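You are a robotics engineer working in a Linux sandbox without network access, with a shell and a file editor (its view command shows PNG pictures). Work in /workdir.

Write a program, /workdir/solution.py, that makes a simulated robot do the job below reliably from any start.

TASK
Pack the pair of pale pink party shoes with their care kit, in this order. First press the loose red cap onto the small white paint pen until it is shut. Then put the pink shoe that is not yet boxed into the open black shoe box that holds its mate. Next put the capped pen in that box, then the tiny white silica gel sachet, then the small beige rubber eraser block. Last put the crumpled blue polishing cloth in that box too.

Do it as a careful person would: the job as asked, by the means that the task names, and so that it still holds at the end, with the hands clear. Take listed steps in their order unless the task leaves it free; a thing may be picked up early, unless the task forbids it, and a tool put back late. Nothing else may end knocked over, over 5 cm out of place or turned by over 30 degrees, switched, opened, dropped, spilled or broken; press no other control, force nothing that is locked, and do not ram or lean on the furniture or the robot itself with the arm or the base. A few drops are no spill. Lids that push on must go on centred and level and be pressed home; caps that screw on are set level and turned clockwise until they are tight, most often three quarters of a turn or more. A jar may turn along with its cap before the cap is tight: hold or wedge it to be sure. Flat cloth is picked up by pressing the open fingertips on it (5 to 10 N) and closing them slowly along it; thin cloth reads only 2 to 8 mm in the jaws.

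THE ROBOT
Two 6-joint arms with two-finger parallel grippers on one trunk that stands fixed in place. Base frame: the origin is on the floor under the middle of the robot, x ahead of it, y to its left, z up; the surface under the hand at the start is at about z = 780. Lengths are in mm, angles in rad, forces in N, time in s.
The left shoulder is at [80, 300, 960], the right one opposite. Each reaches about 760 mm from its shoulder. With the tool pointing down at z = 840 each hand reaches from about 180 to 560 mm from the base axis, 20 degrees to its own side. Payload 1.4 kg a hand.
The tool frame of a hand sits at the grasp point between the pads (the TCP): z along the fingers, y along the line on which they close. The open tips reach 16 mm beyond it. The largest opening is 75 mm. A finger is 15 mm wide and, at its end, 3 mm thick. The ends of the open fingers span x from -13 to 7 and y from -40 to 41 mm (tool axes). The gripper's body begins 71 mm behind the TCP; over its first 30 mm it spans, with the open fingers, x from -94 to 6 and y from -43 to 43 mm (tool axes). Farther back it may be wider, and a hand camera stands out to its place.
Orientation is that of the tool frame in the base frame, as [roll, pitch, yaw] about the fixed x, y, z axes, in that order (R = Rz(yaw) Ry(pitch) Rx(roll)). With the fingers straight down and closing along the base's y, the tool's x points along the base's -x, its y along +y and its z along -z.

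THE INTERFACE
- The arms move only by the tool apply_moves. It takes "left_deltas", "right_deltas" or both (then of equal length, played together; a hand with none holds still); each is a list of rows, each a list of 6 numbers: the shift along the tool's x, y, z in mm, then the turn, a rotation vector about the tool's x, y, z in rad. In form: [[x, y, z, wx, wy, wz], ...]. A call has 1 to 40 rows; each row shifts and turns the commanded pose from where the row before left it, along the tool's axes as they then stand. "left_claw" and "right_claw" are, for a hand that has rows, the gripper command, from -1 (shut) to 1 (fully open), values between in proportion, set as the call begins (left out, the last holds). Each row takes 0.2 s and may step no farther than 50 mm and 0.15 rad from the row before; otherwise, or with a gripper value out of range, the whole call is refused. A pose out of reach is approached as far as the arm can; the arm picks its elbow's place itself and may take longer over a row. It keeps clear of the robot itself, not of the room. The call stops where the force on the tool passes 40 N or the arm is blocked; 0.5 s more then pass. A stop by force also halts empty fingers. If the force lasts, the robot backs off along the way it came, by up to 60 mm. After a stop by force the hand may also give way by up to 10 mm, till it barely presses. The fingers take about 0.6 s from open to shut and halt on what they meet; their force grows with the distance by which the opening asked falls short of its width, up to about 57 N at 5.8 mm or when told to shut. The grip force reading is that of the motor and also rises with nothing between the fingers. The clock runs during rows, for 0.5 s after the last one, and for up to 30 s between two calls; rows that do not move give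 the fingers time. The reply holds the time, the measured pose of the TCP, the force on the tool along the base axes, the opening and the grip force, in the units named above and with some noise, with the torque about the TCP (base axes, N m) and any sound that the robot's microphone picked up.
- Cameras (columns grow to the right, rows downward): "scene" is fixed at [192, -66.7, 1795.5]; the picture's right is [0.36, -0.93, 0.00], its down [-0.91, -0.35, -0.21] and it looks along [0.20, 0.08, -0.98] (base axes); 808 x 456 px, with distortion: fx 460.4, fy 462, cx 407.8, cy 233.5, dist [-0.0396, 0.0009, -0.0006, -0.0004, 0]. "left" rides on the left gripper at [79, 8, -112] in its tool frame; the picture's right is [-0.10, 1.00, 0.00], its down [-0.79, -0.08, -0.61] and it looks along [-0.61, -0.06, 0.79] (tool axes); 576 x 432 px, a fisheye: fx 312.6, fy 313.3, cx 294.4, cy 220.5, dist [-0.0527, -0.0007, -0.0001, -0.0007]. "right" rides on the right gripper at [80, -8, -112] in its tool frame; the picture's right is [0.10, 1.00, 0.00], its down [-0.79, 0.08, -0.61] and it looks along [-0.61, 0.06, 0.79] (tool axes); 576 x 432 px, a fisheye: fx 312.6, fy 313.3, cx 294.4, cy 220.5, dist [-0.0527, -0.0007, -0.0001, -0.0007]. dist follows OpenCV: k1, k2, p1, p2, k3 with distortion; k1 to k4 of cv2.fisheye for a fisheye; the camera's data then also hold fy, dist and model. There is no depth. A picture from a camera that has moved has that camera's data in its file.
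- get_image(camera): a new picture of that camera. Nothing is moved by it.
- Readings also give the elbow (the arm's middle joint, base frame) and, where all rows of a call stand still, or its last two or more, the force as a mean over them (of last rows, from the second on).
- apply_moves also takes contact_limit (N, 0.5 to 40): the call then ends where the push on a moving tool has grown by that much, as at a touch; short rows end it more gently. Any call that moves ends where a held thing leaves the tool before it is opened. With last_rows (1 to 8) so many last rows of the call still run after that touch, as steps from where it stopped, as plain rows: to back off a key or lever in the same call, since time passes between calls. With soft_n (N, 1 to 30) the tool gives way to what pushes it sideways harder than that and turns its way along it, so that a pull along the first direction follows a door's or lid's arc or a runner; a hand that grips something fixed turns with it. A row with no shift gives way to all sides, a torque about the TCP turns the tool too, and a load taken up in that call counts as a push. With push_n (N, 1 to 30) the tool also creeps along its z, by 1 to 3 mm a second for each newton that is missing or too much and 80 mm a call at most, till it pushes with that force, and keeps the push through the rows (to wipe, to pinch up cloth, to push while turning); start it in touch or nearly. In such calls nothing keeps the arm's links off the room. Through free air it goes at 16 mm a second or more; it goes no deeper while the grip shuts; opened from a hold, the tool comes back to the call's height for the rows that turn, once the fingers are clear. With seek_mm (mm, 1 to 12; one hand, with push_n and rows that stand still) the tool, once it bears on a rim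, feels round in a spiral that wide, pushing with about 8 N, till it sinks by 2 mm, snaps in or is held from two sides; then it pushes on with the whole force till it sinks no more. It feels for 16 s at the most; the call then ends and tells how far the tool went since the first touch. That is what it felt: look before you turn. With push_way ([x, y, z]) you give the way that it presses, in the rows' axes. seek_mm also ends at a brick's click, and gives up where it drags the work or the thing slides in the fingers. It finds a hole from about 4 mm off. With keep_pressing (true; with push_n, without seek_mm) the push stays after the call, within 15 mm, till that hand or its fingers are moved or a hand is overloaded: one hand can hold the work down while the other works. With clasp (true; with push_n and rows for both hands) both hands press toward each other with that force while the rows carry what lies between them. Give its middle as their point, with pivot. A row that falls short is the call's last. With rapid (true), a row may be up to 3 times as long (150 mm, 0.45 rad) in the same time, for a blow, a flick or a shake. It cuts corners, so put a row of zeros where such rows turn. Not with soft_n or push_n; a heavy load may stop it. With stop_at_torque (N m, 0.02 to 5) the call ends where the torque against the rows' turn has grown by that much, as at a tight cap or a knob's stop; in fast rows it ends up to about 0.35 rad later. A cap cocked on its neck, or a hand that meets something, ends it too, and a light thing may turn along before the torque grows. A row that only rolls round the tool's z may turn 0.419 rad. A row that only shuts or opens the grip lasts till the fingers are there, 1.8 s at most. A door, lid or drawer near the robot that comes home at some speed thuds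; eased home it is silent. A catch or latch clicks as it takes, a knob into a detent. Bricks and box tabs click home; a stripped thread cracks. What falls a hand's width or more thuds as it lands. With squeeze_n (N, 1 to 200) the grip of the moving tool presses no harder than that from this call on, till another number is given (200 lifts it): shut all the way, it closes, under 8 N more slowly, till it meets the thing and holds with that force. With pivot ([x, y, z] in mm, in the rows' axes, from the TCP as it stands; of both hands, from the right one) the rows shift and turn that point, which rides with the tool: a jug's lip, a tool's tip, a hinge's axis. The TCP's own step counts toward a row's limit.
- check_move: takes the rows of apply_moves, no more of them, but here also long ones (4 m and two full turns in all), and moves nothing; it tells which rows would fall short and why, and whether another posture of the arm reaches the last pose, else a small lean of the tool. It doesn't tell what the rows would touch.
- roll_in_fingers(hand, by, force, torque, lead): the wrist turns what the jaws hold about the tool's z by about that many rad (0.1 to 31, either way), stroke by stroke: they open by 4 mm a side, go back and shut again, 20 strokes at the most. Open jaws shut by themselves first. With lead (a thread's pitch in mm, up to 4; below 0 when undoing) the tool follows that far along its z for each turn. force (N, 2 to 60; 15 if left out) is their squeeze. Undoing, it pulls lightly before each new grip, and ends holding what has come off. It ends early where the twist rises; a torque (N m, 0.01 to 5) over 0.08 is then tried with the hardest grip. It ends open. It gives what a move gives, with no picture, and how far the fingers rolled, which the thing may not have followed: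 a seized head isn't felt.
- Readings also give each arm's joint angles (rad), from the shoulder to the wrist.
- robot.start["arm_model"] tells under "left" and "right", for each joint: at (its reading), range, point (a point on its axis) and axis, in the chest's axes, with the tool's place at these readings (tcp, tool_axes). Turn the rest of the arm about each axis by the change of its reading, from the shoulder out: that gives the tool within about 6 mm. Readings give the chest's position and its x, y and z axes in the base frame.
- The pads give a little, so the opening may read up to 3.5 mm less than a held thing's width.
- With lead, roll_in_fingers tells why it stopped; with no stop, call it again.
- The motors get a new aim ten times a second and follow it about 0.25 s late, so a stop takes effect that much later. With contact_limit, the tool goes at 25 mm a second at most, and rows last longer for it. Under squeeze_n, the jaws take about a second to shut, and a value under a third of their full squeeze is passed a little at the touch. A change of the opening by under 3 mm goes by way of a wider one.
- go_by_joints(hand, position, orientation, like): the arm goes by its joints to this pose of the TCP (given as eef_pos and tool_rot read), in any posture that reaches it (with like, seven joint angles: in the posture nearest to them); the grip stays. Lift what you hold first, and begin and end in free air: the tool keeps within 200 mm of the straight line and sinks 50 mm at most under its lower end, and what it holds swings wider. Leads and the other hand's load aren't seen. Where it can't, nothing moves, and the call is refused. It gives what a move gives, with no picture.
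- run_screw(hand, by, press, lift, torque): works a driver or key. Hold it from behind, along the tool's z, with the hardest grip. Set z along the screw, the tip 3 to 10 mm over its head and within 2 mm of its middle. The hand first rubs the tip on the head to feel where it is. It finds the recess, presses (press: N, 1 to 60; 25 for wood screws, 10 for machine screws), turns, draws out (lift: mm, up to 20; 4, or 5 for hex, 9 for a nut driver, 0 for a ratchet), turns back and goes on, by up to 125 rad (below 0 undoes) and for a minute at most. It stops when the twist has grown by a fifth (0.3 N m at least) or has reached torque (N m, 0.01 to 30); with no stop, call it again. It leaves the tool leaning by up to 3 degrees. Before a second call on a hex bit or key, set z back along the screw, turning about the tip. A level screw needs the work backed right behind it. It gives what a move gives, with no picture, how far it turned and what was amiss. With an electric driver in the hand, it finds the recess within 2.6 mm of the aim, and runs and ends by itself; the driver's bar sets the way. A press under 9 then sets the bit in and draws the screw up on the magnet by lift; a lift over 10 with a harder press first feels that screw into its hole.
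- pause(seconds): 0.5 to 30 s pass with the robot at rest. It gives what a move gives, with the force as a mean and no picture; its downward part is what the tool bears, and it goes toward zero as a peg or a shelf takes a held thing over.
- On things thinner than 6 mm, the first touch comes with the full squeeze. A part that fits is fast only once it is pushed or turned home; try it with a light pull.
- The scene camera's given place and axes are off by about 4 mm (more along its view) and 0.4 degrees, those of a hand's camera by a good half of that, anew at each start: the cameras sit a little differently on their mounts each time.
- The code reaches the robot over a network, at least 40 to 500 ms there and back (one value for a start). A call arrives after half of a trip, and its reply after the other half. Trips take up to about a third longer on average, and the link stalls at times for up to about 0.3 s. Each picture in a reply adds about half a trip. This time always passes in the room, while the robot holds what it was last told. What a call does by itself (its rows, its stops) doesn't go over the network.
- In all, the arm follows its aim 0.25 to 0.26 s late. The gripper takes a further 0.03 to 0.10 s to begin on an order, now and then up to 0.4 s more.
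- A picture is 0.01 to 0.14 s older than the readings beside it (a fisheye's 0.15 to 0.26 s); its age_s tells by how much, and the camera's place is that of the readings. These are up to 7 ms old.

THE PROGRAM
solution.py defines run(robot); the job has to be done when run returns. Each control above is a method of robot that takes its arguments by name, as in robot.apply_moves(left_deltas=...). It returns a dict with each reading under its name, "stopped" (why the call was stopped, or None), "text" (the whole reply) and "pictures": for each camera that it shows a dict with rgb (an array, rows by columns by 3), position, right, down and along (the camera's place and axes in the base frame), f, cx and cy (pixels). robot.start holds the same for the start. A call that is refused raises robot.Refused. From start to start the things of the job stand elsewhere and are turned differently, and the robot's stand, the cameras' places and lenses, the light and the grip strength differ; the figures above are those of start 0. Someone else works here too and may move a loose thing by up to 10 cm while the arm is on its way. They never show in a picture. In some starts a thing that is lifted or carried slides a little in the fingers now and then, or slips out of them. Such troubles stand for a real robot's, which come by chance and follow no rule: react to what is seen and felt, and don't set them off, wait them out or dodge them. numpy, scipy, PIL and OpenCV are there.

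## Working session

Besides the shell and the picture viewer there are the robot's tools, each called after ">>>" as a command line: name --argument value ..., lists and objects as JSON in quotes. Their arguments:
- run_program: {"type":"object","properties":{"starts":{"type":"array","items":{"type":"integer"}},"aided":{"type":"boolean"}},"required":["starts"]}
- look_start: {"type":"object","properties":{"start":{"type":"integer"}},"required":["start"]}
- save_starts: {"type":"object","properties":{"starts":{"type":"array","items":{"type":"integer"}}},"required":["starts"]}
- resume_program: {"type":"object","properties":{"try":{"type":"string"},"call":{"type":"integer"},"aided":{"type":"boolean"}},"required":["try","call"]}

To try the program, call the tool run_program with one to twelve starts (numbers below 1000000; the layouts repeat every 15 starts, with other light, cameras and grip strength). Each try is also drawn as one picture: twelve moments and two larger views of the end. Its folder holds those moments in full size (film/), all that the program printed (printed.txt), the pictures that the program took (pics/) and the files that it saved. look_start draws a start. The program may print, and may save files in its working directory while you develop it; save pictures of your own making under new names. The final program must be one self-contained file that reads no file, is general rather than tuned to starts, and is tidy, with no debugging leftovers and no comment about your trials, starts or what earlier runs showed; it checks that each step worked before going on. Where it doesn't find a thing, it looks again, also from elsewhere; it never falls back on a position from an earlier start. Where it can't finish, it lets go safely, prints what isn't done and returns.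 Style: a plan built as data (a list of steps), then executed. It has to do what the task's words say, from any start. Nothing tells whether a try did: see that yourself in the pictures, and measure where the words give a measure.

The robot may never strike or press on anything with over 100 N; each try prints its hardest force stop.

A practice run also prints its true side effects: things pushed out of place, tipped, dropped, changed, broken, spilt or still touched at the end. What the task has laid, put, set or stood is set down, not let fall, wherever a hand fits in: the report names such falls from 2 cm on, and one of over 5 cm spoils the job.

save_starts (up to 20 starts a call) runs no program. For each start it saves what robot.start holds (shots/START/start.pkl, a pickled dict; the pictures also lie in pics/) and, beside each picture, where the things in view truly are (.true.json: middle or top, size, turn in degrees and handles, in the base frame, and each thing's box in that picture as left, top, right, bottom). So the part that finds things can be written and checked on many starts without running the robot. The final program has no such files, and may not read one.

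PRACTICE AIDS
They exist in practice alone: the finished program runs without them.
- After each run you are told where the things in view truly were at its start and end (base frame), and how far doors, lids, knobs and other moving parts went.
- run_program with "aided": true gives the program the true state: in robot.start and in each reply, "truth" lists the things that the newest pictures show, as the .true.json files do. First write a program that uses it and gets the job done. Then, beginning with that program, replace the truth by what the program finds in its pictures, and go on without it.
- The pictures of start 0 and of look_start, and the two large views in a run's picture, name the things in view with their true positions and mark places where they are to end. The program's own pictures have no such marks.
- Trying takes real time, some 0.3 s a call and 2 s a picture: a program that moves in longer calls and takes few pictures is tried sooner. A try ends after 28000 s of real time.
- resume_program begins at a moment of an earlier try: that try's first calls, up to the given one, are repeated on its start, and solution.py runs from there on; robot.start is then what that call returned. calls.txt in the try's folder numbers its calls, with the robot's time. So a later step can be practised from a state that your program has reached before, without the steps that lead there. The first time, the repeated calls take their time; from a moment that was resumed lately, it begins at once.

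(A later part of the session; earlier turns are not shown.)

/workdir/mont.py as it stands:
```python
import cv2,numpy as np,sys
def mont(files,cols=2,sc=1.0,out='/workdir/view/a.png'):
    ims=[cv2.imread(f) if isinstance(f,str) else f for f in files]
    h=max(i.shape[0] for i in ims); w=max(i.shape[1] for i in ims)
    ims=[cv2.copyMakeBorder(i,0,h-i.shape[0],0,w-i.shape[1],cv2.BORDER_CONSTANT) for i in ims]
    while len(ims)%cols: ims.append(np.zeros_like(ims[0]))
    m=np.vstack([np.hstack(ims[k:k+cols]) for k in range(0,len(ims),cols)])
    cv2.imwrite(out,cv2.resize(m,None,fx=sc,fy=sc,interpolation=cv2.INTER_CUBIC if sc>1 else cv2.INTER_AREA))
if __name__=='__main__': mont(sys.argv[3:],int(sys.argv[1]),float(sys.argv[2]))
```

View /workdir/start0/pics/000_scene.png

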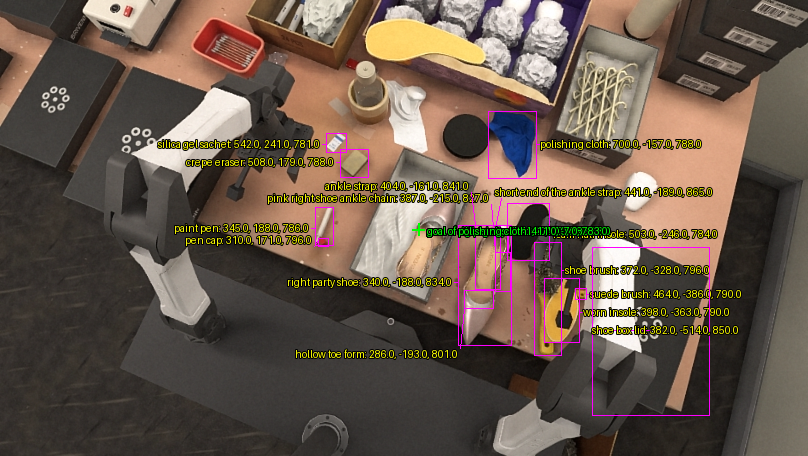

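```bash
cd /workdir; ls runs; head -70 runs/015_start0/log.txt | cut -c1-220; ls runs/015_start0/pics | head -60
```

```text
002_start1
003_start1
006_start1
007_start1
008_start1
009_start1
010_start1
011_start1
012_start0
013_start0
013_start1
014_start0
014_start1
014_start2
015_start0
015_start1
   0   0.0       T pen [345 188 786 -88  90] 
   0   0.0       T shoe [ 340 -188  834   95    0] 
   0   0.0       T box [411  -7 783 -92   0] 
   0   0.0       T sachet [542 241 781  73   0] 
   0   0.0       T eraser [508 179 788 -18   0] 
   0   0.0       T cloth [ 700 -157  788    0    0] ([[763, -151, 799], [702, -78, 803], [617, -189, 781], [664, -202, 791]], 810.0)
   0   0.0       T cap [310 171 796 -90   0] 
   1   1.5 set_fingers l [397.3 299.1 885.9] lag [ 0.  -0.2  0. ] [0. 0. 0.] w 75.0
   2   3.2 set_fingers r [ 397.2 -300.8  884.5] lag [ 0.  -0.2  0. ] [ 0.   0.  -0.1] w 75.0
   3   5.3 move r [ 395.7 -301.5  940.3] lag [-1.5 -0.9 -4.7] [ 0.   0.8 -0.2] w 75.0
   6  11.0 move l [396.5 299.2 939.6] lag [-0.8 -0.1 -5.4] [0.  0.9 0. ] w 75.0
   9  15.0 survey (406 2 -2d s1.00) ['(402 -34 -10d s0.64)'] {'pen': '(344 197 -178d s0.72)', 'cap': '(308 180 0d s0.99)', 'shoe': '(332 -179 -175d s0.70)', 'sachet': '(540 249 -17d s0.81)', 'eraser': '(506 188 160d s0.8
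   9  15.0 choose_grip cap right Grip(turn=40, lean=25, width=(9, 17), cost=0.0, back=0.0)
  10  21.9       T mate [403 -45 838 -97   0] 
  11  21.9 calibrate r True [ 336.2 -148.   958.9] [-7.9 14.5  0.7] [-0.5 -1.1  0.1]
  13  29.4 place r [304.9 176.4 878.3] lag [-0.3 -1.5 -3. ] [-0.6  0.1 -0. ] w 75.0
  14  29.4 confirm (308 180 0d s0.99) -> (312 194 0d s0.93)
  15  33.2 place r [309.6 190.6 836.5] lag [ 0.4 -1.6  0.2] [-0.   0.  -0.1] w 75.0
  16  33.2 confirm (312 194 0d s0.93) -> (311 194 0d s0.90)
  17  36.8       T pen [345 185 786  94  90] 
  17  36.8 place r [308.3 190.7 810.4] lag [-0.1 -0.7  4.1] [ 0.1 -0.1  0.1] w 41.0
  18  41.5       T pen [346 198 786 130  90] 
  18  41.5       T cap [ 311  157  796 -113    0] 
  18  41.5 set_fingers r [310.2 193.6 813.2] lag [1.8 2.2 6.9] [ 0.8 -0.5  0. ] w 5.3
  19  42.8 set_fingers r [310.3 193.6 813.2] lag [1.9 2.2 6.9] [ 0.7 -0.5 -0. ] w 4.6
  19  42.8 >> press the cap onto the pen: the cap is not in the fingers, which read 4.6 mm
  20  44.5 set_fingers l [ 282.8  398.9 1010. ] lag [ 2.8 -1.1  0. ] [ 0.3  0.  -0.3] w 75.0
  21  46.9 set_fingers r [310.  192.6 811.8] lag [1.6 1.2 5.5] [ 0.5 -0.4  0. ] w 16.6
  22  50.0 move r [306.  182.6 951.8] lag [ 1.2 -1.7  6.8] [ 0.6 -0.3  0. ] w 16.6
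  25  58.6 move l [ 282.6  399.  1010.1] lag [ 2.6 -1.   0.1] [ 0.3  0.  -0.3] w 75.0
  27  59.7 survey (406 -1 -2d s1.01) ['(401 -34 -9d s0.64)'] {'pen': '(346 205 -140d s0.83)', 'cap': '(307 164 0d s1.06)', 'shoe': '(332 -179 -175d s0.70)', 'sachet': '(540 249 -17d s0.81)', 'eraser': '(506 188 160d s0.8
  27  59.7 choose_grip cap right Grip(turn=40, lean=25, width=(9, 17), cost=0.0, back=0.0)
  29  71.7 place r [303.2 161.  880.5] lag [-0.7 -0.9 -0.8] [-0.3  0.1  0. ] w 74.9
  30  71.7 confirm (307 164 0d s1.06) -> (312 177 0d s0.95)
  31  75.5 place r [310.  176.6 839.8] lag [1.3 1.7 3.5] [ 0.5 -0.2 -0. ] w 74.9
  32  75.5 confirm (312 177 0d s0.95) -> (309 178 0d s0.92)
  33  79.1 place r [307.3 174.9 806.7] lag [ 0.9 -0.3  0.4] [ 0.2 -0.2 -0. ] w 41.0
  34  83.4       T pen [349 196 786 137  90] 
  34  83.4       T cap [ 310  154  796 -114    0] 
  34  83.4 set_fingers r [306.7 174.7 806.5] lag [ 0.3 -0.5  0.2] [0.1 0.  0. ] w 13.1
  35  85.2 set_fingers r [306.7 174.7 806.5] lag [ 0.3 -0.5  0.2] [0.1 0.  0. ] w 12.6
  36  87.0       T cap [ 308  151  819 -114    1] 
  36  87.0 move r [305.7 171.7 830. ] lag [ -0.7  -3.5 -11.3] [-0.9  0.5  0.1] w 12.6
  37  91.3       T cap [ 330  -91  998 -103    1] 
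  37  91.3 choose_grip pen left Grip(turn=180, lean=0, width=(8, 15), cost=0.0, back=0.0)
  39  95.2 calibrate l True [353.4 174.5 955.6] [-3.   7.3 -0.3] [-0.5  1.5 -4.2]
  41 102.5 place l [345.7 206.1 866.7] lag [0.2 0.9 0.7] [ 0.3 -0.1  0. ] w 75.0
  42 102.5 confirm (346 205 -140d s0.83) -> (344 202 -134d s0.99)
  43 106.3 place l [343.7 202.7 825.5] lag [-0.1  0.7 -0.5] [ 0.2  0.2 -0.2] w 75.0
  44 106.3 confirm (344 202 -134d s0.99) -> (343 202 -134d s0.98)
  45 109.8 place l [342.7 201.5 806.2] lag [-0.3 -0.2  0.2] [ 0.1 -0.1  0. ] w 39.0
  46 111.7 move l [345.4 201.4 794.6] lag [ 2.4 -0.3  7.6] [-0.1 -0.5  0.1] w 38.9
  47 114.3 set_fingers l [345.7 201.6 794.5] lag [ 2.7 -0.1  7.5] [-0.1 -0.5 -0. ] w 11.7
  48 115.6 set_fingers l [345.5 201.  794.5] lag [ 2.5 -0.7  7.5] [-0.1 -0.3 -0.1] w 11.0
  49 117.7       T pen [344 196 817 137  89] 
  49 117.7 move l [338.8 202.5 826.4] lag [-4.2  0.8 -4.6] [ 0.3  1.  -0.1] w 11.0
  50 122.8       T pen [ 339  188  887 -150   54] 
  51 125.5 place l [331.1 198.9 890.3] lag [-0.1  1.   0.1] [ 0.1  0.1 -0.1] w 11.0
  52 130.0       T cap [ 330   41  980 -170   52] 
  53 133.3       T cap [ 327   98  937 -169   52] 
  53 133.3 place r [326.  112.5 942.4] lag [-0.8 -0.6 -1.5] [-0.2  0.2  0. ] w 12.6
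  55 133.3 >> press the cap onto the pen: the cap's mouth is not seen
  56 135.9 move r [326.  112.3 942.3] lag [-0.8 -0.8 -2.7] [-0.3  0.3 -0.1] w 12.6
  58 142.3       T cap [ 283 -409 1008 -175   25] 
  59 144.2       T pen [ 337  190  935 -150   54] 
  59 144.2 move l [330.5 198.2 940.7] lag [-0.7  0.3 -4.3] [ 0.1  0.7 -0.3] w 11.0
  61 149.5       T pen [287 390 996 115  89] 
  62 149.5 survey (407 2 -2d s1.00) ['(401 -34 -9d s0.65)'] {'pen': None, 'cap': '(460 -377 0d s0.49)', 'shoe': '(332 -178 -174d s0.70)', 'sachet': '(540 249 -17d s0.81)', 'eraser': '(506 188 -17d s0.81)', 'cloth': '(660
  63 156.2       T pen [ 339  192  887 -149   54] 
  64 158.9       T pen [ 338  190  884 -149   54] 
000_left.json
000_left.png
000_right.json
000_right.png
000_scene.json
000_scene.png
011_scene.json
011_scene.png
014_right.json
014_right.png
018_right.json
018_right.png
020_right.json
020_right.png
035_scene.json
035_scene.png
039_right.json
039_right.png
042_right.json
042_right.png
051_left.json
051_left.png
055_left.json
055_left.png
058_left.json
058_left.png
071_left.json
071_left.png
072_right.json
072_right.png
081_scene.json
081_scene.png
087_left.json
087_left.png
089_right.json
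089_right.png
097_scene.json
097_scene.png
103_left.json
103_left.png
104_right.json
104_right.png
112_scene.json
112_scene.png
118_left.json
118_left.png
119_right.json
119_right.png
122_left.json
122_left.png
126_left.json
126_left.png
131_right.json
131_right.png
134_right.json
134_right.png
```

```bash
cd /workdir; head -90 runs/015_start1/log.txt | cut -c1-220; ls runs/015_start1/pics | head -90 | grep png | tr '\n' ' '
```

```text
   0   0.0       T pen [345 138 786 -88  90] 
   0   0.0       T shoe [ 365 -221  834 -103    0] 
   0   0.0       T box [411 -57 783 -92   0] 
   0   0.0       T sachet [ 495  233  781 -103    0] 
   0   0.0       T eraser [462 158 788 -18   0] 
   0   0.0       T cloth [ 700 -207  788    0    0] ([[763, -201, 799], [702, -128, 803], [617, -239, 781], [664, -252, 791]], 810.0)
   1   1.4 set_fingers l [397.2 299.1 885.3] lag [ 0.1 -0.2  0. ] [ 0.  -0.  -0.1] w 75.2
   2   2.8 set_fingers r [ 393.3 -299.6  884.4] lag [-0.1  0.1  0. ] [0. 0. 0.] w 75.2
   3   4.5 move r [ 392.3 -299.7  938.5] lag [-1.1  0.  -6.5] [0.  0.9 0.1] w 75.2
   5   7.9       T cap [310 121 796 -90   0] 
   6   9.4 move l [395.7 298.3 939.5] lag [-1.4 -1.  -5.5] [ 0.   0.8 -0.2] w 75.2
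   9  12.8 survey (405 -57 -2d s1.14) ['(399 -93 -8d s0.62)'] {'pen': '(343 140 -178d s0.78)', 'cap': '(307 124 0d s1.05)', 'shoe': '(363 -224 -11d s0.65)', 'sachet': '(493 234 -14d s0.80)', 'eraser': '(460 159 162d s0.8
   9  12.8 choose_grip cap right Grip(turn=100, lean=25, width=(9, 17), cost=6.0, back=0.0)
  11  17.9 calibrate r True [ 335.2 -217.   958.1] [-7.2  3.6  1. ] [-2.9 -2.1 -1.1]
  12  24.0       T mate [403 -95 838 -97   0] 
  13  26.4 place r [307.2 119.6 882. ] lag [-0.4 -0.3  0.7] [ 0.2  0.  -0.1] w 75.2
  14  26.4 confirm (307 124 0d s1.05) -> (307 121 0d s0.96)
  15  29.3 place r [307.  116.3 834.6] lag [-0.6 -1.4 -1.7] [-0.2 -0.   0. ] w 75.2
  16  29.3 confirm (307 121 0d s0.96) -> (307 123 0d s0.89)
  17  32.0       T pen [344 148 786 -88  90] 
  17  32.0 place r [308.  118.9 806.8] lag [ 0.1 -0.5  0.5] [-0.   0.  -0.1] w 40.8
  18  34.3 set_fingers r [307.3 119.  806.3] lag [-0.6 -0.4  0. ] [-0.  -0.1  0. ] w 13.6
  19  35.2 set_fingers r [307.3 119.  806.4] lag [-0.6 -0.4  0.1] [-0.  -0.1  0.1] w 12.8
  20  36.8       T cap [310 119 820 -90   1] 
  20  36.8 move r [306.3 117.2 830.9] lag [ -1.6  -2.2 -10.4] [-0.8  0.6  0. ] w 12.8
  21  40.4       T cap [ 332  -69  993 -137    0] 
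  21  40.4 choose_grip pen left Grip(turn=180, lean=0, width=(8, 15), cost=0.0, back=0.0)
  23  44.5 calibrate l True [346.8 110.8 957.1] [-6.9 -1.6 -0.1] [-1.8 -1.   2. ]
  25  49.1 place l [344.2 140.2 866.5] lag [1.  0.4 0.5] [ 0.2 -0.1 -0.2] w 75.2
  26  49.1 confirm (343 140 -178d s0.78) -> (340 148 -178d s0.97)
  27  52.1 place l [338.9 149.8 824. ] lag [-1.3  1.3 -2. ] [ 0.4  0.3 -0.1] w 75.2
  28  52.1 confirm (340 148 -178d s0.97) -> (339 148 -178d s1.00)
  29  54.8 place l [338.1 149.5 806.4] lag [-0.6  1.2  0.4] [-0.   0.1 -0.3] w 39.2
  30  56.4 move l [341.4 147.7 795.9] lag [ 2.7 -0.6  8.9] [-0.3 -0.5 -0.3] w 39.2
  31  60.6       T pen [345 152 786 -88  90] 
  31  60.6 set_fingers l [341.5 151.1 795.8] lag [2.8 2.8 8.8] [ 0.6 -0.5 -0.3] w 11.6
  32  62.0 set_fingers l [341.4 150.9 795.8] lag [2.7 2.6 8.8] [ 0.6 -0.6 -0.3] w 11.2
  33  63.8       T pen [339 154 815 -87  89] 
  33  63.8 move l [335.2 152.6 825. ] lag [-3.5  4.3 -6. ] [ 0.9  0.4 -0.3] w 11.2
  34  69.4       T pen [334 194 887  24  53] 
  35  72.0 place l [329.1 199.7 890. ] lag [-2.  -0.  -0.5] [ 0.2  0.2 -0.4] w 11.2
  36  76.2       T cap [327  57 981 168  51] 
  37  79.1       T cap [325 114 940 169  51] 
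  37  79.1 place r [325.7 112.4 942.2] lag [-0.2 -0.7 -1.9] [-0.2  0.3 -0. ] w 12.8
  39  79.1 gauge gap 32.5 aside 10.8 swing 3.6 shift [-10.2  -8.4   1.5] nib [49.9 -1.   9.2]
  40  83.0       T cap [334 133 930 169  55] 
  40  83.0 place r [334.3 131.7 931.5] lag [-0.4  0.6 -1.3] [0.1 0.1 0.1] w 12.8
  42  83.0 gauge gap 14.0 aside 0.8 swing 2.3 shift [ -9.9 -10.8   3.3] nib [49.6 -0.8  9.2]
  43  86.7       T cap [334 139 924 170  54] 
  43  86.7 place r [334.7 137.5 926.1] lag [-0.7 -0.4 -2.3] [-0.1  0.2 -0. ] w 12.8
  45  86.7 gauge gap 5.1 aside 1.9 swing 1.3 shift [-10.   -9.9   3. ] nib [49.6 -0.4  9.3]
  46  90.4 place r [335.3 137.1 925.3] lag [ 0.9 -0.  -3.4] [-0.4  0.3  0.1] w 12.8
  48  90.4 gauge gap 5.3 aside 3.3 swing 0.6 shift [ -9.8 -10.4   3. ] nib [49.6 -0.5  9.2]
  49  94.2 place r [335.2 137.6 925. ] lag [ 0.8 -0.1 -3.9] [-0.2  0.2 -0.2] w 12.8
  51  94.2 gauge gap 4.3 aside 3.1 swing 0.3 shift [-10.6 -10.    2.9] nib [49.8 -0.5  9.2]
  52  97.8 place r [334.8 137.  925.5] lag [-0.4 -0.2 -3.5] [-0.2  0.3  0. ] w 12.8
  54  97.8 gauge gap 4.2 aside 3.6 swing 0.9 shift [-11.1  -9.4   2.3] nib [49.8 -1.1  9.2]
  55 101.5 place r [335.4 135.7 926.6] lag [-1.7 -0.9 -3.1] [-0.4  0.5  0.1] w 12.8
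  57 101.5 gauge gap 6.4 aside 3.3 swing 1.1 shift [-10.3  -9.7   2.7] nib [49.8 -1.2  9.2]
  58 108.6       T pen [337 202 878  23  55] 
  58 108.6       T cap [340 158 910 169  54] 
  59 112.8       T pen [343 210 872  22  58] 
  59 112.8       T cap [345 165 902 168  56] 
  59 112.8 >> press the cap onto the pen: a move was refused: row 8 steps farther than a row can; nothing moved
  60 114.3       T pen [338 201 882  25  54] 
  60 114.3       T cap [340 159 916 167  53] 
  60 114.3 move r [339.4 158.7 920. ] lag [  1.  -11.4 -25. ] [-3.1  2.1 -0.9] w 12.8
  62 120.0       T pen [338 197 884  25  53] 
  62 120.0       T cap [ 288 -403  997  148   24] 
  63 121.6       T pen [335 196 935  25  53] 
  63 121.6 move l [330.6 202.5 939.6] lag [-0.5  2.8 -5.4] [0.3 0.9 0.5] w 11.2
  65 126.3       T pen [285 400 995 -66  89] 
  66 126.3 survey (405 -57 -2d s1.14) ['(399 -93 -8d s0.62)'] {'pen': None, 'cap': '(459 -439 0d s0.50)', 'shoe': '(363 -224 -11d s0.65)', 'sachet': '(493 234 166d s0.80)', 'eraser': '(460 159 162d s0.85)', 'cloth': '(66
  67 132.8       T pen [338 196 889  25  53] 
  68 135.2       T pen [334 192 885  24  53] 
  68 135.2 place l [329.3 199.6 889.8] lag [-1.8 -0.1 -0.7] [ 0.   0.3 -0.1] w 11.2
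  69 139.7       T cap [328  58 981 168  51] 
  70 142.7       T cap [325 114 940 169  51] 
  70 142.7 place r [325.1 112.7 941.9] lag [-0.8 -0.4 -2.2] [-0.2  0.1 -0.1] w 12.8
  72 142.7 gauge gap 31.9 aside 10.8 swing 3.7 shift [-9.1 -8.8  1.7] nib [50.1 -1.2  9.2]
  73 146.6       T cap [335 131 930 171  54] 
  73 146.6 place r [335.3 130.  931.3] lag [ 0.  -0.9 -1.7] [-0.2  0.2 -0.2] w 12.8
  75 146.6 gauge gap 13.8 aside 1.8 swing 0.7 shift [ -9.6 -10.1   3.2] nib [49.9 -0.8  9.2]
  76 150.2       T cap [333 137 925 170  54] 
  76 150.2 place r [334.3 135.7 926.8] lag [-0.9 -0.9 -2. ] [-0.2  0.2 -0. ] w 12.8
  78 150.2 gauge gap 5.8 aside 2.3 swing 0.5 shift [-10.4  -9.    3.2] nib [49.7 -0.7  9.2]
  79 153.9 place r [335.3 135.7 927.1] lag [-0.4 -0.1 -1.7] [-0.3  0.1 -0.1] w 12.8
  81 153.9 gauge gap 6.4 aside 1.9 swing 0.4 shift [-9.9 -9.6  3.2] nib [49.7 -0.8  9.2]
  82 157.5 place r [334.8 135.9 926.5] lag [-0.7 -0.4 -2.4] [-0.2  0.2 -0.1] w 12.8
  84 157.5 gauge gap 5.8 aside 2.6 swing 0.8 shift [-9.5 -9.7  2.9] nib [49.3 -1.2  9.2]
000_left.png 000_right.png 000_scene.png 011_scene.png 013_right.png 018_right.png 021_right.png 030_left.png 034_left.png 037_left.png 050_left.png 051_right.png 054_left.png 055_right.png 057_left.png 058_right.png 061_left.png 062_right.png 064_left.png 065_right.png 068_left.png 069_right.png 071_left.png 072_right.png 085_scene.png 092_left.png 093_right.png 095_left.png 096_right.png 098_left.png 100_right.png 102_left.png 103_right.png 105_left.png 106_right.png 109_left.png 110_right.png 112_left.png 113_right.png 125_scene.png 131_left.png 132_right.png 134_left.png 135_right.png 137_left.png 
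```

```bash
cd /workdir; python3 mont.py 2 1 runs/015_start0/pics/071_left.png runs/015_start0/pics/072_right.png runs/015_start1/pics/050_left.png runs/015_start1/pics/051_right.png runs/015_start1/pics/057_left.png runs/015_start1/pics/058_right.png
```

```text
(no output)
```

View /workdir/view/a.png

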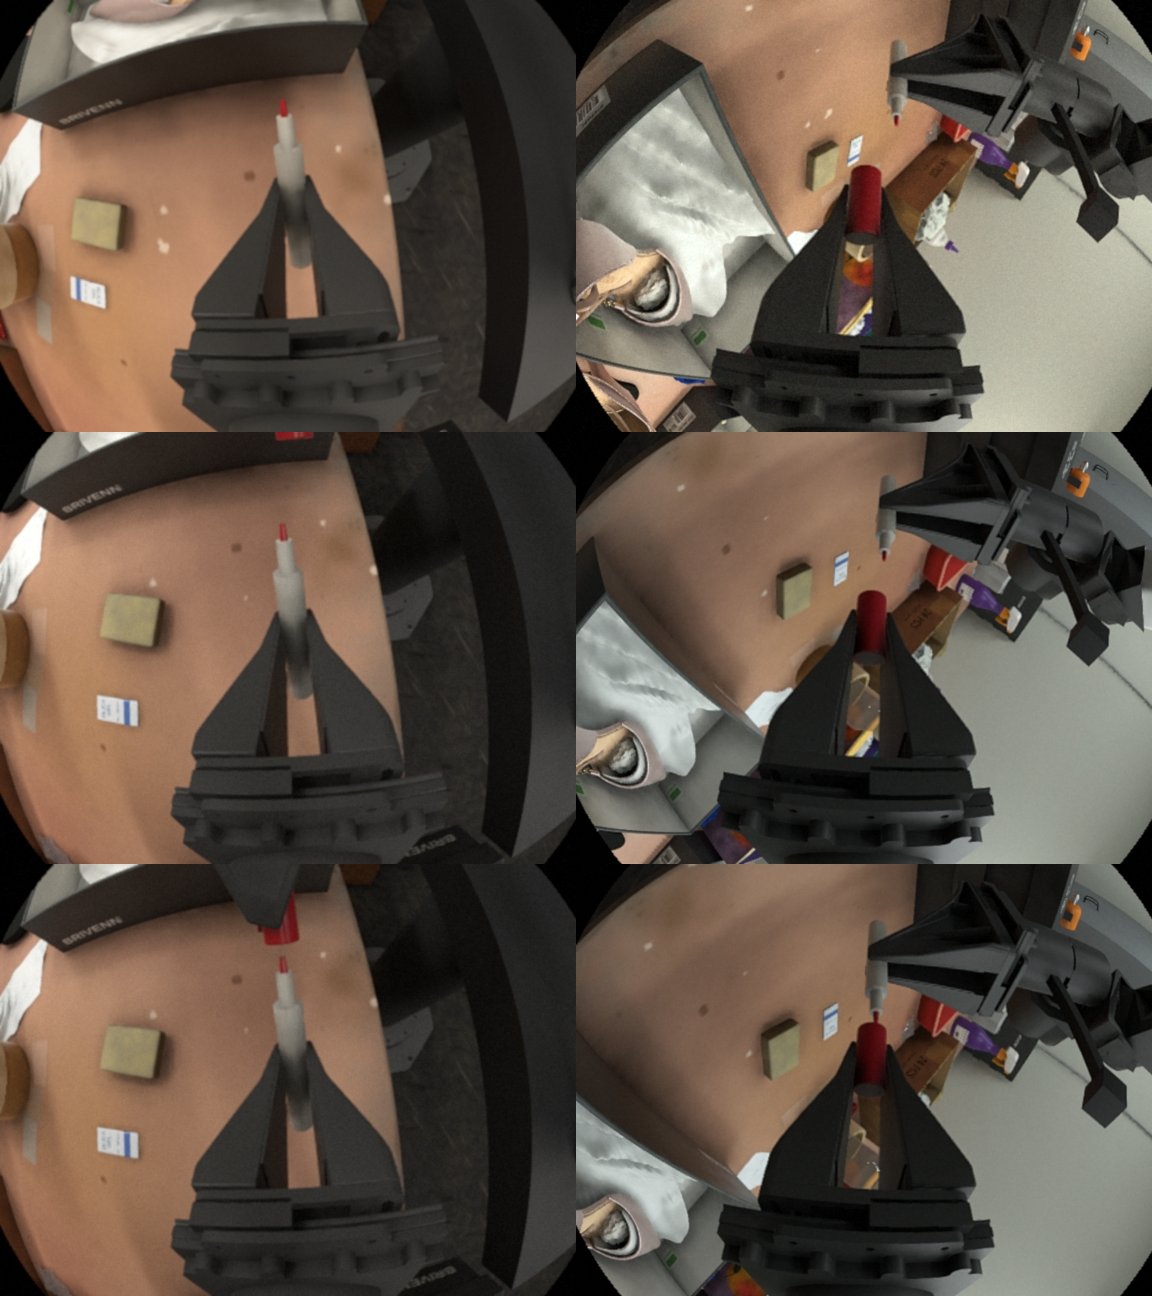

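```bash
cd /workdir; for r in 006 007 008 009 010 011; do echo "== $r"; ls runs/${r}_start1 | tr '\n' ' '; echo; tail -25 runs/${r}_start1/printed.txt | cut -c1-200; done
```

```text
== 006
calls.txt film film.png pics printed.txt solution.py 
pen left t 10.1 p [342.4 139.5 840.2] err [-1.6  0.1 -0.8] rot [ 0.19  0.3  -0.11] dq [2. 2. 1. 4. 0. 1.] f [-2.7  0.9 -0.8] w 34.0 0.1
0.9958305954933167 [344.4 140.4 786. ] 184.8 {'name': 'paint pen', 'centre': [345.0, 138.0, 786.0], 'size': [12.0, 12.0, 91.0], 'yaw': -88.0, 'tilt': 90, 'foot_top_z': [779.0, 793.0]}
pen left t 13.9 p [344.2 140.7 816.5] err [-0.2  0.3  0.5] rot [ 0.09  0.01 -0.18] dq [-1.  0. -2.  3.  2. -3.] f [-0.7  0.1 -0.7] w 34.0 0.1
0.8015954494476318 [345.6 138.8 786. ] 184.1 {'name': 'paint pen', 'centre': [345.0, 138.0, 786.0], 'size': [12.0, 12.0, 91.0], 'yaw': -88.0, 'tilt': 90, 'foot_top_z': [779.0, 793.0]}
  STOP stopped in row 2 (left hand): the force on the tool changed by as much as was asked; the commanded pose now lies on the row's line, as far along as the tool got
touch left t 16.3 p [344.3 139.7 811.3] err [0. 0. 0.] rot [0. 0. 0.] dq [-0.  1. -0.  0.  1.  1.] f [-0.7  1.   0.3] w 34.0 0.0
shut left t 18.4 p [344.5 139.7 811.7] err [0.2 0.  0.4] rot [0.11 0.01 0.06] dq [-0.  1. -1.  2.  1.  1.] f [-2.7  1.3 -0.4] w 0.0 43.8
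up left t 20.4 p [344.  141.  867.2] err [-0.3  1.3 -4.1] rot [0.36 0.6  0.11] dq [-4. 12. -1. -2.  1. -1.] f [-1.8  0.7 -2.7] w 0.0 44.0
{'name': 'paint pen', 'centre': [345.0, 138.0, 786.0], 'size': [12.0, 12.0, 91.0], 'yaw': -88.0, 'tilt': 90, 'foot_top_z': [779.0, 793.0]} {'name': 'pen cap', 'centre': [310.0, 121.0, 796.0], 'size': 
cap right t 31.9 p [306.8 122.6 907.1] err [-0.5  -1.22 -0.9 ] rot [-0.4   0.14 -0.1 ] dq [ 1.  2. -2.  7.  2.  2.] f [-3.2 -6.4 -2.6] w 34.0 0.0
0.932123714926841 [314.97 111.09 796.  ] (np.float64(0.9507645641238602), array([317.06, 114.21, 790.15])) {'name': 'pen cap', 'centre': [310.0, 121.0, 796.0], 'size': [16.0, 14.0, 32.0], 'yaw': -90.0
cap right t 35.6 p [315.4 111.5 869.8] err [0.43 0.41 1.8 ] rot [ 0.04 -0.12  0.13] dq [ 0. -0. -4.  3.  0. -4.] f [1.1 1.7 0.4] w 34.0 0.0
0.9432761328793164 [314.66 114.61 796.  ] (np.float64(0.9524503226148401), array([316.39, 118.42, 791.39])) {'name': 'pen cap', 'centre': [310.0, 121.0, 796.0], 'size': [16.0, 14.0, 32.0], 'yaw': -90.
cap right t 39.1 p [315.  114.3 842.9] err [ 0.34 -0.31 -0.1 ] rot [-0.02  0.11 -0.02] dq [-2.  2. -4.  4. -2. -1.] f [-3.7 -4.1  0.1] w 34.0 0.1
0.9496555123128189 [315.58 115.81 796.  ] (np.float64(0.9595939737778152), array([316.67, 118.17, 793.74])) {'name': 'pen cap', 'centre': [310.0, 121.0, 796.0], 'size': [16.0, 14.0, 32.0], 'yaw': -90.
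at right t 43.4 p [313.9 113.1 804.9] err [-0.31 -0.37 -1.83] rot [-0.02  0.11 -0.02] dq [-0.  4.  2. -5. -0.  1.] f [ 1.5  2.2 -0.5] w 34.0 0.1
shut right t 48.5 p [313.6 112.1 804.4] err [-0.61 -1.37 -2.33] rot [-0.38  0.19 -0.01] dq [-0.  4.  0.  1. -0. -1.] f [-0.9 -1.4 -0.8] w 12.8 56.6
{'name': 'pen cap', 'centre': [311.0, 120.0, 796.0], 'size': [16.0, 14.0, 32.0], 'yaw': -90.0, 'tilt': 0, 'foot_top_z': [780.0, 812.0]}
{'name': 'pen cap', 'centre': [313.0, 122.0, 938.0], 'size': [16.0, 14.0, 32.0], 'yaw': -90.0, 'tilt': 1, 'foot_top_z': [922.0, 954.0]}
up right t 50.4 p [315.1 112.  947.2] err [ 0.89 -1.47 -9.53] rot [-0.75  0.46  0.07] dq [ -4.  14.  14. -10.  -1.  -4.] f [ 0.9 -0.6 -2.6] w 12.8 57.2
mate left t 62.1 p [423.1 208.  930.8] err [ 0.09 -1.72  0.24] rot [-0.22  0.31 -0.3 ] dq [ 4.  5. -7.  7. -2. -2.] f [-0.3 -0.3 -0.6] w 0.0 43.4
mate right t 65.6 p [ 376.5  103.9 1001.9] err [-2.73 -0.11 -1.  ] rot [-0.12  0.1   0.29] dq [ 3. -3.  6.  1. -2. -0.] f [-2.4 -2.7  0.4] w 12.8 57.2
{'name': 'paint pen', 'centre': [345.0, 138.0, 786.0], 'size': [12.0, 12.0, 91.0], 'yaw': -88.0, 'tilt': 90, 'foot_top_z': [779.0, 793.0]} {'name': 'pen cap', 'centre': [373.0, 110.0, 1005.0], 'size':
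mate right t 69.3 p [392.6 136.1 976. ] err [-0.99  1.29 -2.21] rot [-0.12  0.1   0.18] dq [ 2.  6. -1. -0. -1. -0.] f [ 1.5  2.1 -0.2] w 12.8 57.0
{'name': 'paint pen', 'centre': [345.0, 138.0, 786.0], 'size': [12.0, 12.0, 91.0], 'yaw': -88.0, 'tilt': 90, 'foot_top_z': [779.0, 793.0]} {'name': 'pen cap', 'centre': [390.0, 141.0, 978.0], 'size': 
== 007
calls.txt film film.png pics printed.txt solution.py 
pen left t 6.2 p [342.5 139.2 885.9] err [-0.3 -0.4 -0.1] rot [-0.04  0.11 -0.08] dq [ 1.  2. -1.  1.  0.  1.] f [ 0.7 -0.1 -0.1] w 34.0 0.0
0.992790162563324 [344.  139.4 786. ] 184.1 {'name': 'paint pen', 'centre': [345.0, 138.0, 786.0], 'size': [12.0, 12.0, 91.0], 'yaw': -88.0, 'tilt': 90, 'foot_top_z': [779.0, 793.0]}
pen left t 10.2 p [342.6 139.9 835.3] err [-1.4  0.5 -0.7] rot [0.19 0.24 0.  ] dq [1. 0. 4. 0. 2. 1.] f [ 0.  -0.2 -0.6] w 34.0 0.1
0.9895952343940735 [345.8 139.8 786. ] 184.1 {'name': 'paint pen', 'centre': [345.0, 138.0, 786.0], 'size': [12.0, 12.0, 91.0], 'yaw': -88.0, 'tilt': 90, 'foot_top_z': [779.0, 793.0]}
touch left t 16.1 p [348.4 138.8 796. ] err [ 2.6 -1.  14. ] rot [-0.29 -0.42 -0.23] dq [  0. -30. -19.  39.   0.  -3.] f [-0.8  0.2  7.5] w 34.0 0.0
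rest left t 17.1 p [348.  138.5 796.5] err [ 2.2 -1.3  1.5] rot [-0.29 -0.42 -0.23] dq [ 0. -3. -6. -1.  0. -3.] f [-0.7 -0.1  0.5] w 34.0 0.0
shut left t 19.2 p [347.3 138.9 797. ] err [ 1.5 -0.9  2. ] rot [-0.08 -0.23 -0.28] dq [ 0. -3. -6.  3.  0. -3.] f [-0.8  0.   0.6] w 11.2 57.4
up left t 21.2 p [343.4 141.3 849.6] err [-2.4  1.5 -5.4] rot [ 0.53  1.07 -0.29] dq [-2. 17.  2.  0.  0. -5.] f [-0.3  0.3 -1.8] w 11.2 57.3
{'name': 'paint pen', 'centre': [340.0, 140.0, 839.0], 'size': [12.0, 12.0, 91.0], 'yaw': -110.0, 'tilt': 88, 'foot_top_z': [831.0, 847.0]} {'name': 'pen cap', 'centre': [310.0, 121.0, 796.0], 'size':
cap right t 32.9 p [306.2 123.2 897.4] err [-1.1  -0.62 -0.6 ] rot [-0.26  0.18  0.05] dq [ 1.  1. -0.  3.  0. -0.] f [ 0.6  1.  -0.6] w 34.0 0.1
0.9544940514708699 [317.89 112.87 796.  ] (np.float64(0.9620960033316331), array([320.36, 114.71, 791.92])) {'name': 'pen cap', 'centre': [310.0, 121.0, 796.0], 'size': [16.0, 14.0, 32.0], 'yaw': -90.
cap right t 36.6 p [318.8 112.6 845.7] err [ 0.91 -0.27  2.7 ] rot [ 0.2  -0.11 -0.16] dq [-3. -6. -1.  1. -1. -1.] f [1.2 2.2 0.2] w 34.0 0.0
0.9630515389152013 [317.02 116.36 796.  ] (np.float64(0.9724966882970889), array([318.59, 117.94, 793.92])) {'name': 'pen cap', 'centre': [310.0, 121.0, 796.0], 'size': [16.0, 14.0, 32.0], 'yaw': -90.
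at right t 40.9 p [316.4 113.3 806. ] err [ 1.46 -1.31 -0.73] rot [-0.04 -0.08  0.05] dq [-4.  1. -0. -2.  1. -3.] f [-3.6 -4.8  0.2] w 34.0 0.1
shut right t 45.9 p [315.3 113.9 806.5] err [ 0.36 -0.71 -0.23] rot [-0.19 -0.06  0.23] dq [-1.  1. -3.  4. -1. -5.] f [-1.1 -2.5 -0.6] w 12.8 56.3
{'name': 'pen cap', 'centre': [313.0, 119.0, 797.0], 'size': [16.0, 14.0, 32.0], 'yaw': -96.0, 'tilt': 1, 'foot_top_z': [781.0, 813.0]}
{'name': 'pen cap', 'centre': [302.0, 101.0, 939.0], 'size': [16.0, 14.0, 32.0], 'yaw': -96.0, 'tilt': 1, 'foot_top_z': [923.0, 955.0]}
up right t 48.7 p [305.8  93.3 949.1] err [ 0.86 -1.31 -7.63] rot [-1.06  0.56  0.28] dq [-4. 18. -3.  3. -2. -7.] f [-0.6 -0.8 -1.4] w 12.8 57.3
mate left t 60.3 p [422.4 209.3 928.3] err [-0.61 -0.42 -2.26] rot [ 0.02  0.55 -0.19] dq [ 3.  9. -2.  4.  3. -2.] f [ 1.2  0.6 -0.8] w 11.2 57.1
mate right t 63.9 p [385.6 117.6 990. ] err [-0.47 -1.07 -1.14] rot [-0.2   0.15  0.06] dq [-1.  0.  2.  3. -1. -1.] f [-2.3 -3.8 -1.4] w 12.8 57.5
{'name': 'paint pen', 'centre': [420.0, 201.0, 925.0], 'size': [12.0, 12.0, 91.0], 'yaw': -67.0, 'tilt': 54, 'foot_top_z': [891.0, 959.0]} {'name': 'pen cap', 'centre': [380.0, 124.0, 991.0], 'size': 
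mate right t 67.5 p [396.9 139.  974. ] err [ 0.58 -1.67  0.49] rot [-0.15  0.05  0.01] dq [-3. -3. -1.  5. -2. -2.] f [-4.6 -6.8 -1.8] w 12.8 56.9
{'name': 'paint pen', 'centre': [420.0, 201.0, 925.0], 'size': [12.0, 12.0, 91.0], 'yaw': -67.0, 'tilt': 54, 'foot_top_z': [891.0, 959.0]} {'name': 'pen cap', 'centre': [392.0, 145.0, 975.0], 'size': 
== 008
calls.txt film film.png pics printed.txt solution.py 
dict_keys(['stopped', 'text', 't', 'left_eef_pos', 'left_tool_rot', 'left_force', 'left_moment', 'left_gripper_width', 'left_gripper_force', 'left_joint angles', 'left_elbow', 'right_eef_pos', 'right_
look left t 73.0 p [496.  225.6 878.8] err [25.43  0.69 56.01] rot [  2.59 -10.26  -0.58] dq [  12. -134.  -46.  -13.    5.    7.] f [-7.3 -6.2 15.9] w 11.2 56.9
left [-7.  6. 11. -1. -7. -9.] [-0.26  0.69  0.54  0.1   0.29 -0.07]
left [ -3. -24.   9. -18.  -5.  10.] [ 0.05 -0.5  -0.25  0.07 -0.26  0.06]
left [-3. -1. 12. -6. -3.  1.] [-1.1   0.07 -0.73 -0.52  0.28  0.05]
left [  4. -18.  10.  -3.   7.  -0.] [ 0.82 -0.11  0.7   0.49 -0.18 -0.09]
Traceback (most recent call last):
  File "solution.py", line 22, in run
    q=q0+rng.uniform(-.05,.05,6); A.play([A.chain.fk(q)]*2); r=robot.pause(seconds=1); A.read(r)
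                                  ~~~~~~^^^^^^^^^^^^^^^^^^^
  File "/workdir/dev.py", line 23, in play
    r=s.robot.apply_moves(**a,**kw); s.read(r)
Refused: row 1 steps farther than a row can; nothing moved
== 009
calls.txt film film.png pics printed.txt solution.py 
in right t 94.6 p [401.6 153.1 958.9] err [-2.22 -1.7   0.42] rot [ 0.09 -0.12  0.4 ] dq [ -0. -10.  14.  -7.  -5.  -2.] f [-3.  -4.   0.8] w 12.8 57.2
    left t 94.6 p [422.4 209.5 928.8] err [-0.1  0.1  0.5] rot [ 0.08 -0.09 -0.02] dq [-0. -3. -0.  1.  2. -1.] f [ 1.4  1.1 -1. ] w 11.2 56.9
['t: 94.6']
  truth {'name': 'paint pen', 'centre': [420.0, 201.0, 926.0], 'size': [12.0, 12.0, 91.0], 'yaw': -67.0, 'tilt': 54, 'foot_top_z': [892.0, 959.0]} {'name': 'pen cap', 'centre': [398.0, 158.0, 960.0], 
  dist 59.06775770248944
in right t 96.5 p [404.2 157.6 955.3] err [-2.29 -3.07  1.56] rot [ 0.01 -0.06  0.45] dq [ -1. -15.  17.  -3.  -8.  -3.] f [-4.  -5.5  0.6] w 12.8 56.6
    left t 96.5 p [422.8 210.1 928.1] err [ 0.3  0.7 -0.2] rot [ 0.36 -0.17  0.06] dq [-0. -3. -0. -1.  7. -1.] f [ 2.5  0.2 -1.2] w 11.2 57.1
['t: 96.5']
  truth {'name': 'paint pen', 'centre': [421.0, 202.0, 925.0], 'size': [12.0, 12.0, 91.0], 'yaw': -66.0, 'tilt': 54, 'foot_top_z': [891.0, 959.0]} {'name': 'pen cap', 'centre': [401.0, 162.0, 956.0], 
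  dist 54.415071441651165
in right t 98.5 p [407.5 162.8 952.4] err [-1.67 -3.73  3.4 ] rot [ 0.09 -0.12  0.28] dq [ -4. -21.  18.  -2.  -8.  -4.] f [-3.5 -4.8  2. ] w 12.8 57.1
    left t 98.5 p [425.4 213.9 925.6] err [ 2.9  4.5 -2.7] rot [ 1.44 -0.71  0.49] dq [ -5.  -3.  -0. -13.  25.  -1.] f [ 1.7  1.5 -1.7] w 11.2 56.9
['t: 98.5']
  truth {'name': 'paint pen', 'centre': [424.0, 207.0, 922.0], 'size': [12.0, 12.0, 91.0], 'yaw': -65.0, 'tilt': 55, 'foot_top_z': [889.0, 955.0]} {'name': 'pen cap', 'centre': [405.0, 167.0, 953.0], 
  dist 54.055527006958314
in right t 100.5 p [410.5 170.9 947.3] err [-1.34 -1.49  3.04] rot [ 0.2 -0.2  0.5] dq [ -3. -11.  11.  -6. -11.  -5.] f [-2.2 -3.4  0.6] w 12.8 57.1
    left t 100.5 p [425.1 213.7 925.7] err [ 2.6  4.3 -2.6] rot [ 1.36 -0.62  0.57] dq [ -5.  -3.  -0. -11.  23.  -1.] f [ 0.9  1.1 -1.6] w 11.2 56.4
['t: 100.5']
  truth {'name': 'paint pen', 'centre': [423.0, 207.0, 922.0], 'size': [12.0, 12.0, 91.0], 'yaw': -65.0, 'tilt': 55, 'foot_top_z': [889.0, 956.0]} {'name': 'pen cap', 'centre': [408.0, 175.0, 948.0], 
  dist 43.87482193696061
in right t 102.4 p [413.5 175.2 944.8] err [-1.02 -3.05  5.28] rot [ 0.29 -0.41  0.46] dq [ -5. -20.  17.  -5.  -9.  -6.] f [-4.8 -7.   1.8] w 12.8 56.9
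    left t 102.4 p [427.3 215.9 924.5] err [ 4.8  6.5 -3.8] rot [ 2.13 -1.12  0.79] dq [ -7.  -3.  -0. -21.  35.  -1.] f [ 2.2  1.9 -1.2] w 11.2 57.0
['t: 102.4']
  truth {'name': 'paint pen', 'centre': [426.0, 210.0, 921.0], 'size': [12.0, 12.0, 91.0], 'yaw': -64.0, 'tilt': 56, 'foot_top_z': [888.0, 954.0]} {'name': 'pen cap', 'centre': [411.0, 179.0, 945.0], 
  dist 41.97618372363071
== 010
calls.txt film film.png pics printed.txt solution.py 
6 [] L [-0.7 -1.2  0.8] [-0.3   0.03 -0.05] -7.114859215317194 R [-1.   0.4 -0.5] [-0.01  0.15  0.39] 6.33768459269423 d 46.14704757619929
  truth {'name': 'paint pen', 'centre': [426.0, 209.0, 921.0], 'size': [12.0, 12.0, 91.0], 'yaw': -64.0, 'tilt': 56, 'foot_top_z': [888.0, 954.0]} {'name': 'pen cap', 'centre': [411.0, 179.0, 945.0], 
  dist 41.24318125460256
9 ['heard: snap'] L [-1.8 -2.3  1.5] [-0.56  0.15 -0.28] -7.685961319632746 R [-1.5  0.8 -1. ] [-0.16  0.26  0.43] 10.265058434133266 d 44.18257575108086
  truth {'name': 'paint pen', 'centre': [425.0, 209.0, 921.0], 'size': [12.0, 12.0, 91.0], 'yaw': -64.0, 'tilt': 56, 'foot_top_z': [889.0, 954.0]} {'name': 'pen cap', 'centre': [411.0, 179.0, 945.0], 
  dist 40.890096600521744
12 [] L [-1.6 -2.8  2.6] [-0.72  0.07 -0.3 ] -12.70388987641051 R [-1.4  1.  -0.7] [-0.08  0.05  0.45] 12.088542084288921 d 43.29133862564199
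  truth {'name': 'paint pen', 'centre': [426.0, 209.0, 922.0], 'size': [12.0, 12.0, 91.0], 'yaw': -64.0, 'tilt': 56, 'foot_top_z': [890.0, 955.0]} {'name': 'pen cap', 'centre': [411.0, 179.0, 945.0], 
  dist 40.66939881532551
16 [] L [-2.  -3.3  2.8] [-0.91 -0.06 -0.34] -16.036715072609503 R [-1.8  1.2 -1.1] [-0.09  0.2   0.61] 15.161626490651663 d 42.45291509425472
  truth {'name': 'paint pen', 'centre': [426.0, 209.0, 922.0], 'size': [12.0, 12.0, 91.0], 'yaw': -64.0, 'tilt': 56, 'foot_top_z': [890.0, 955.0]} {'name': 'pen cap', 'centre': [411.0, 179.0, 945.0], 
  dist 40.66939881532551
20 [] L [-1.9 -3.7  4.5] [-1.01 -0.27 -0.75] -19.142691047217273 R [-2.   1.8 -0.7] [0.03 0.05 0.74] 20.685960290357237 d 41.19720864330495
  truth {'name': 'paint pen', 'centre': [426.0, 210.0, 923.0], 'size': [12.0, 12.0, 91.0], 'yaw': -64.0, 'tilt': 56, 'foot_top_z': [891.0, 956.0]} {'name': 'pen cap', 'centre': [411.0, 180.0, 946.0], 
  dist 40.66939881532551
25 [] L [-2.2 -4.8  4.7] [-1.33 -0.02 -0.64] -26.345146231159926 R [-2.7  1.9 -1.8] [-0.08  0.05  0.85] 23.516359526352428 d 39.83490931331462
  truth {'name': 'paint pen', 'centre': [426.0, 209.0, 923.0], 'size': [12.0, 12.0, 91.0], 'yaw': -64.0, 'tilt': 56, 'foot_top_z': [890.0, 955.0]} {'name': 'pen cap', 'centre': [412.0, 180.0, 946.0], 
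  dist 39.57271787481876
30 [] L [-2.3 -5.6  5. ] [-1.47 -0.31 -0.82] -29.183415524208534 R [-2.7  2.6 -2.5] [-0.11  0.01  0.85] 29.359768858402905 d 38.15992662466739
  truth {'name': 'paint pen', 'centre': [427.0, 210.0, 922.0], 'size': [12.0, 12.0, 91.0], 'yaw': -64.0, 'tilt': 56, 'foot_top_z': [890.0, 955.0]} {'name': 'pen cap', 'centre': [412.0, 180.0, 946.0], 
  dist 41.24318125460256
0 [] L [0.6 0.8 0.9] [ 0.1  -0.62  0.23] -2.681360773456985 R [1.4 0.4 0.1] [ 0.19 -0.14  0.11] 0.918564932092433 d 47.75615143622861
  truth {'name': 'paint pen', 'centre': [426.0, 210.0, 922.0], 'size': [12.0, 12.0, 91.0], 'yaw': -64.0, 'tilt': 56, 'foot_top_z': [890.0, 954.0]} {'name': 'pen cap', 'centre': [411.0, 180.0, 945.0], 
  dist 40.66939881532551
dict_keys(['stopped', 'text', 't', 'left_eef_pos', 'left_tool_rot', 'left_force', 'left_mean force', 'left_moment', 'left_gripper_width', 'left_gripper_force', 'left_joint angles', 'left_elbow', 'righ
== 011
calls.txt film film.png pics printed.txt solution.py 
 right t 4.9 p [ 365.8 -221.   949.7] err [ 0.8  0.  -0.3] rot [-0.09  0.17  0.21] dq [ 1.  8. -8.  3.  2. -2.] f [2.8 0.3 1.4] w 75.2 0.0
no [ 400. -221.  950.]
 right t 12.9 p [ 366.6 -260.2  934.8] err [ 1.6 -0.2  4.8] rot [-0.   -0.38 -0.7 ] dq [ -1.  -1. -16.  12.   3.  12.] f [-0.5  0.5  0.8] w 75.2 0.1
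 right t 17.1 p [ 367.1 -270.3  905.2] err [ 2.1 -0.3  5.2] rot [-0.39 -0.75 -0.21] dq [  3. -10.  -9.   5.   8.   6.] f [0.  1.4 1.7] w 75.2 0.0
Traceback (most recent call last):
  File "solution.py", line 9, in run
    R.swing(R.cp+[0,0,960-R.cp[2]],R.cR); R.swing(np.r_[p[:2],960],M); R.move(p,M); R.say(); pic(robot,'right')
                                          ~~~~~~~^^^^^^^^^^^^^^^^^^^^
  File "/workdir/dev.py", line 34, in swing
    n=int(np.abs(q1-q0).max()/.06)+1
                 ~~^~~
TypeError: unsupported operand type(s) for -: 'NoneType' and 'float'
```

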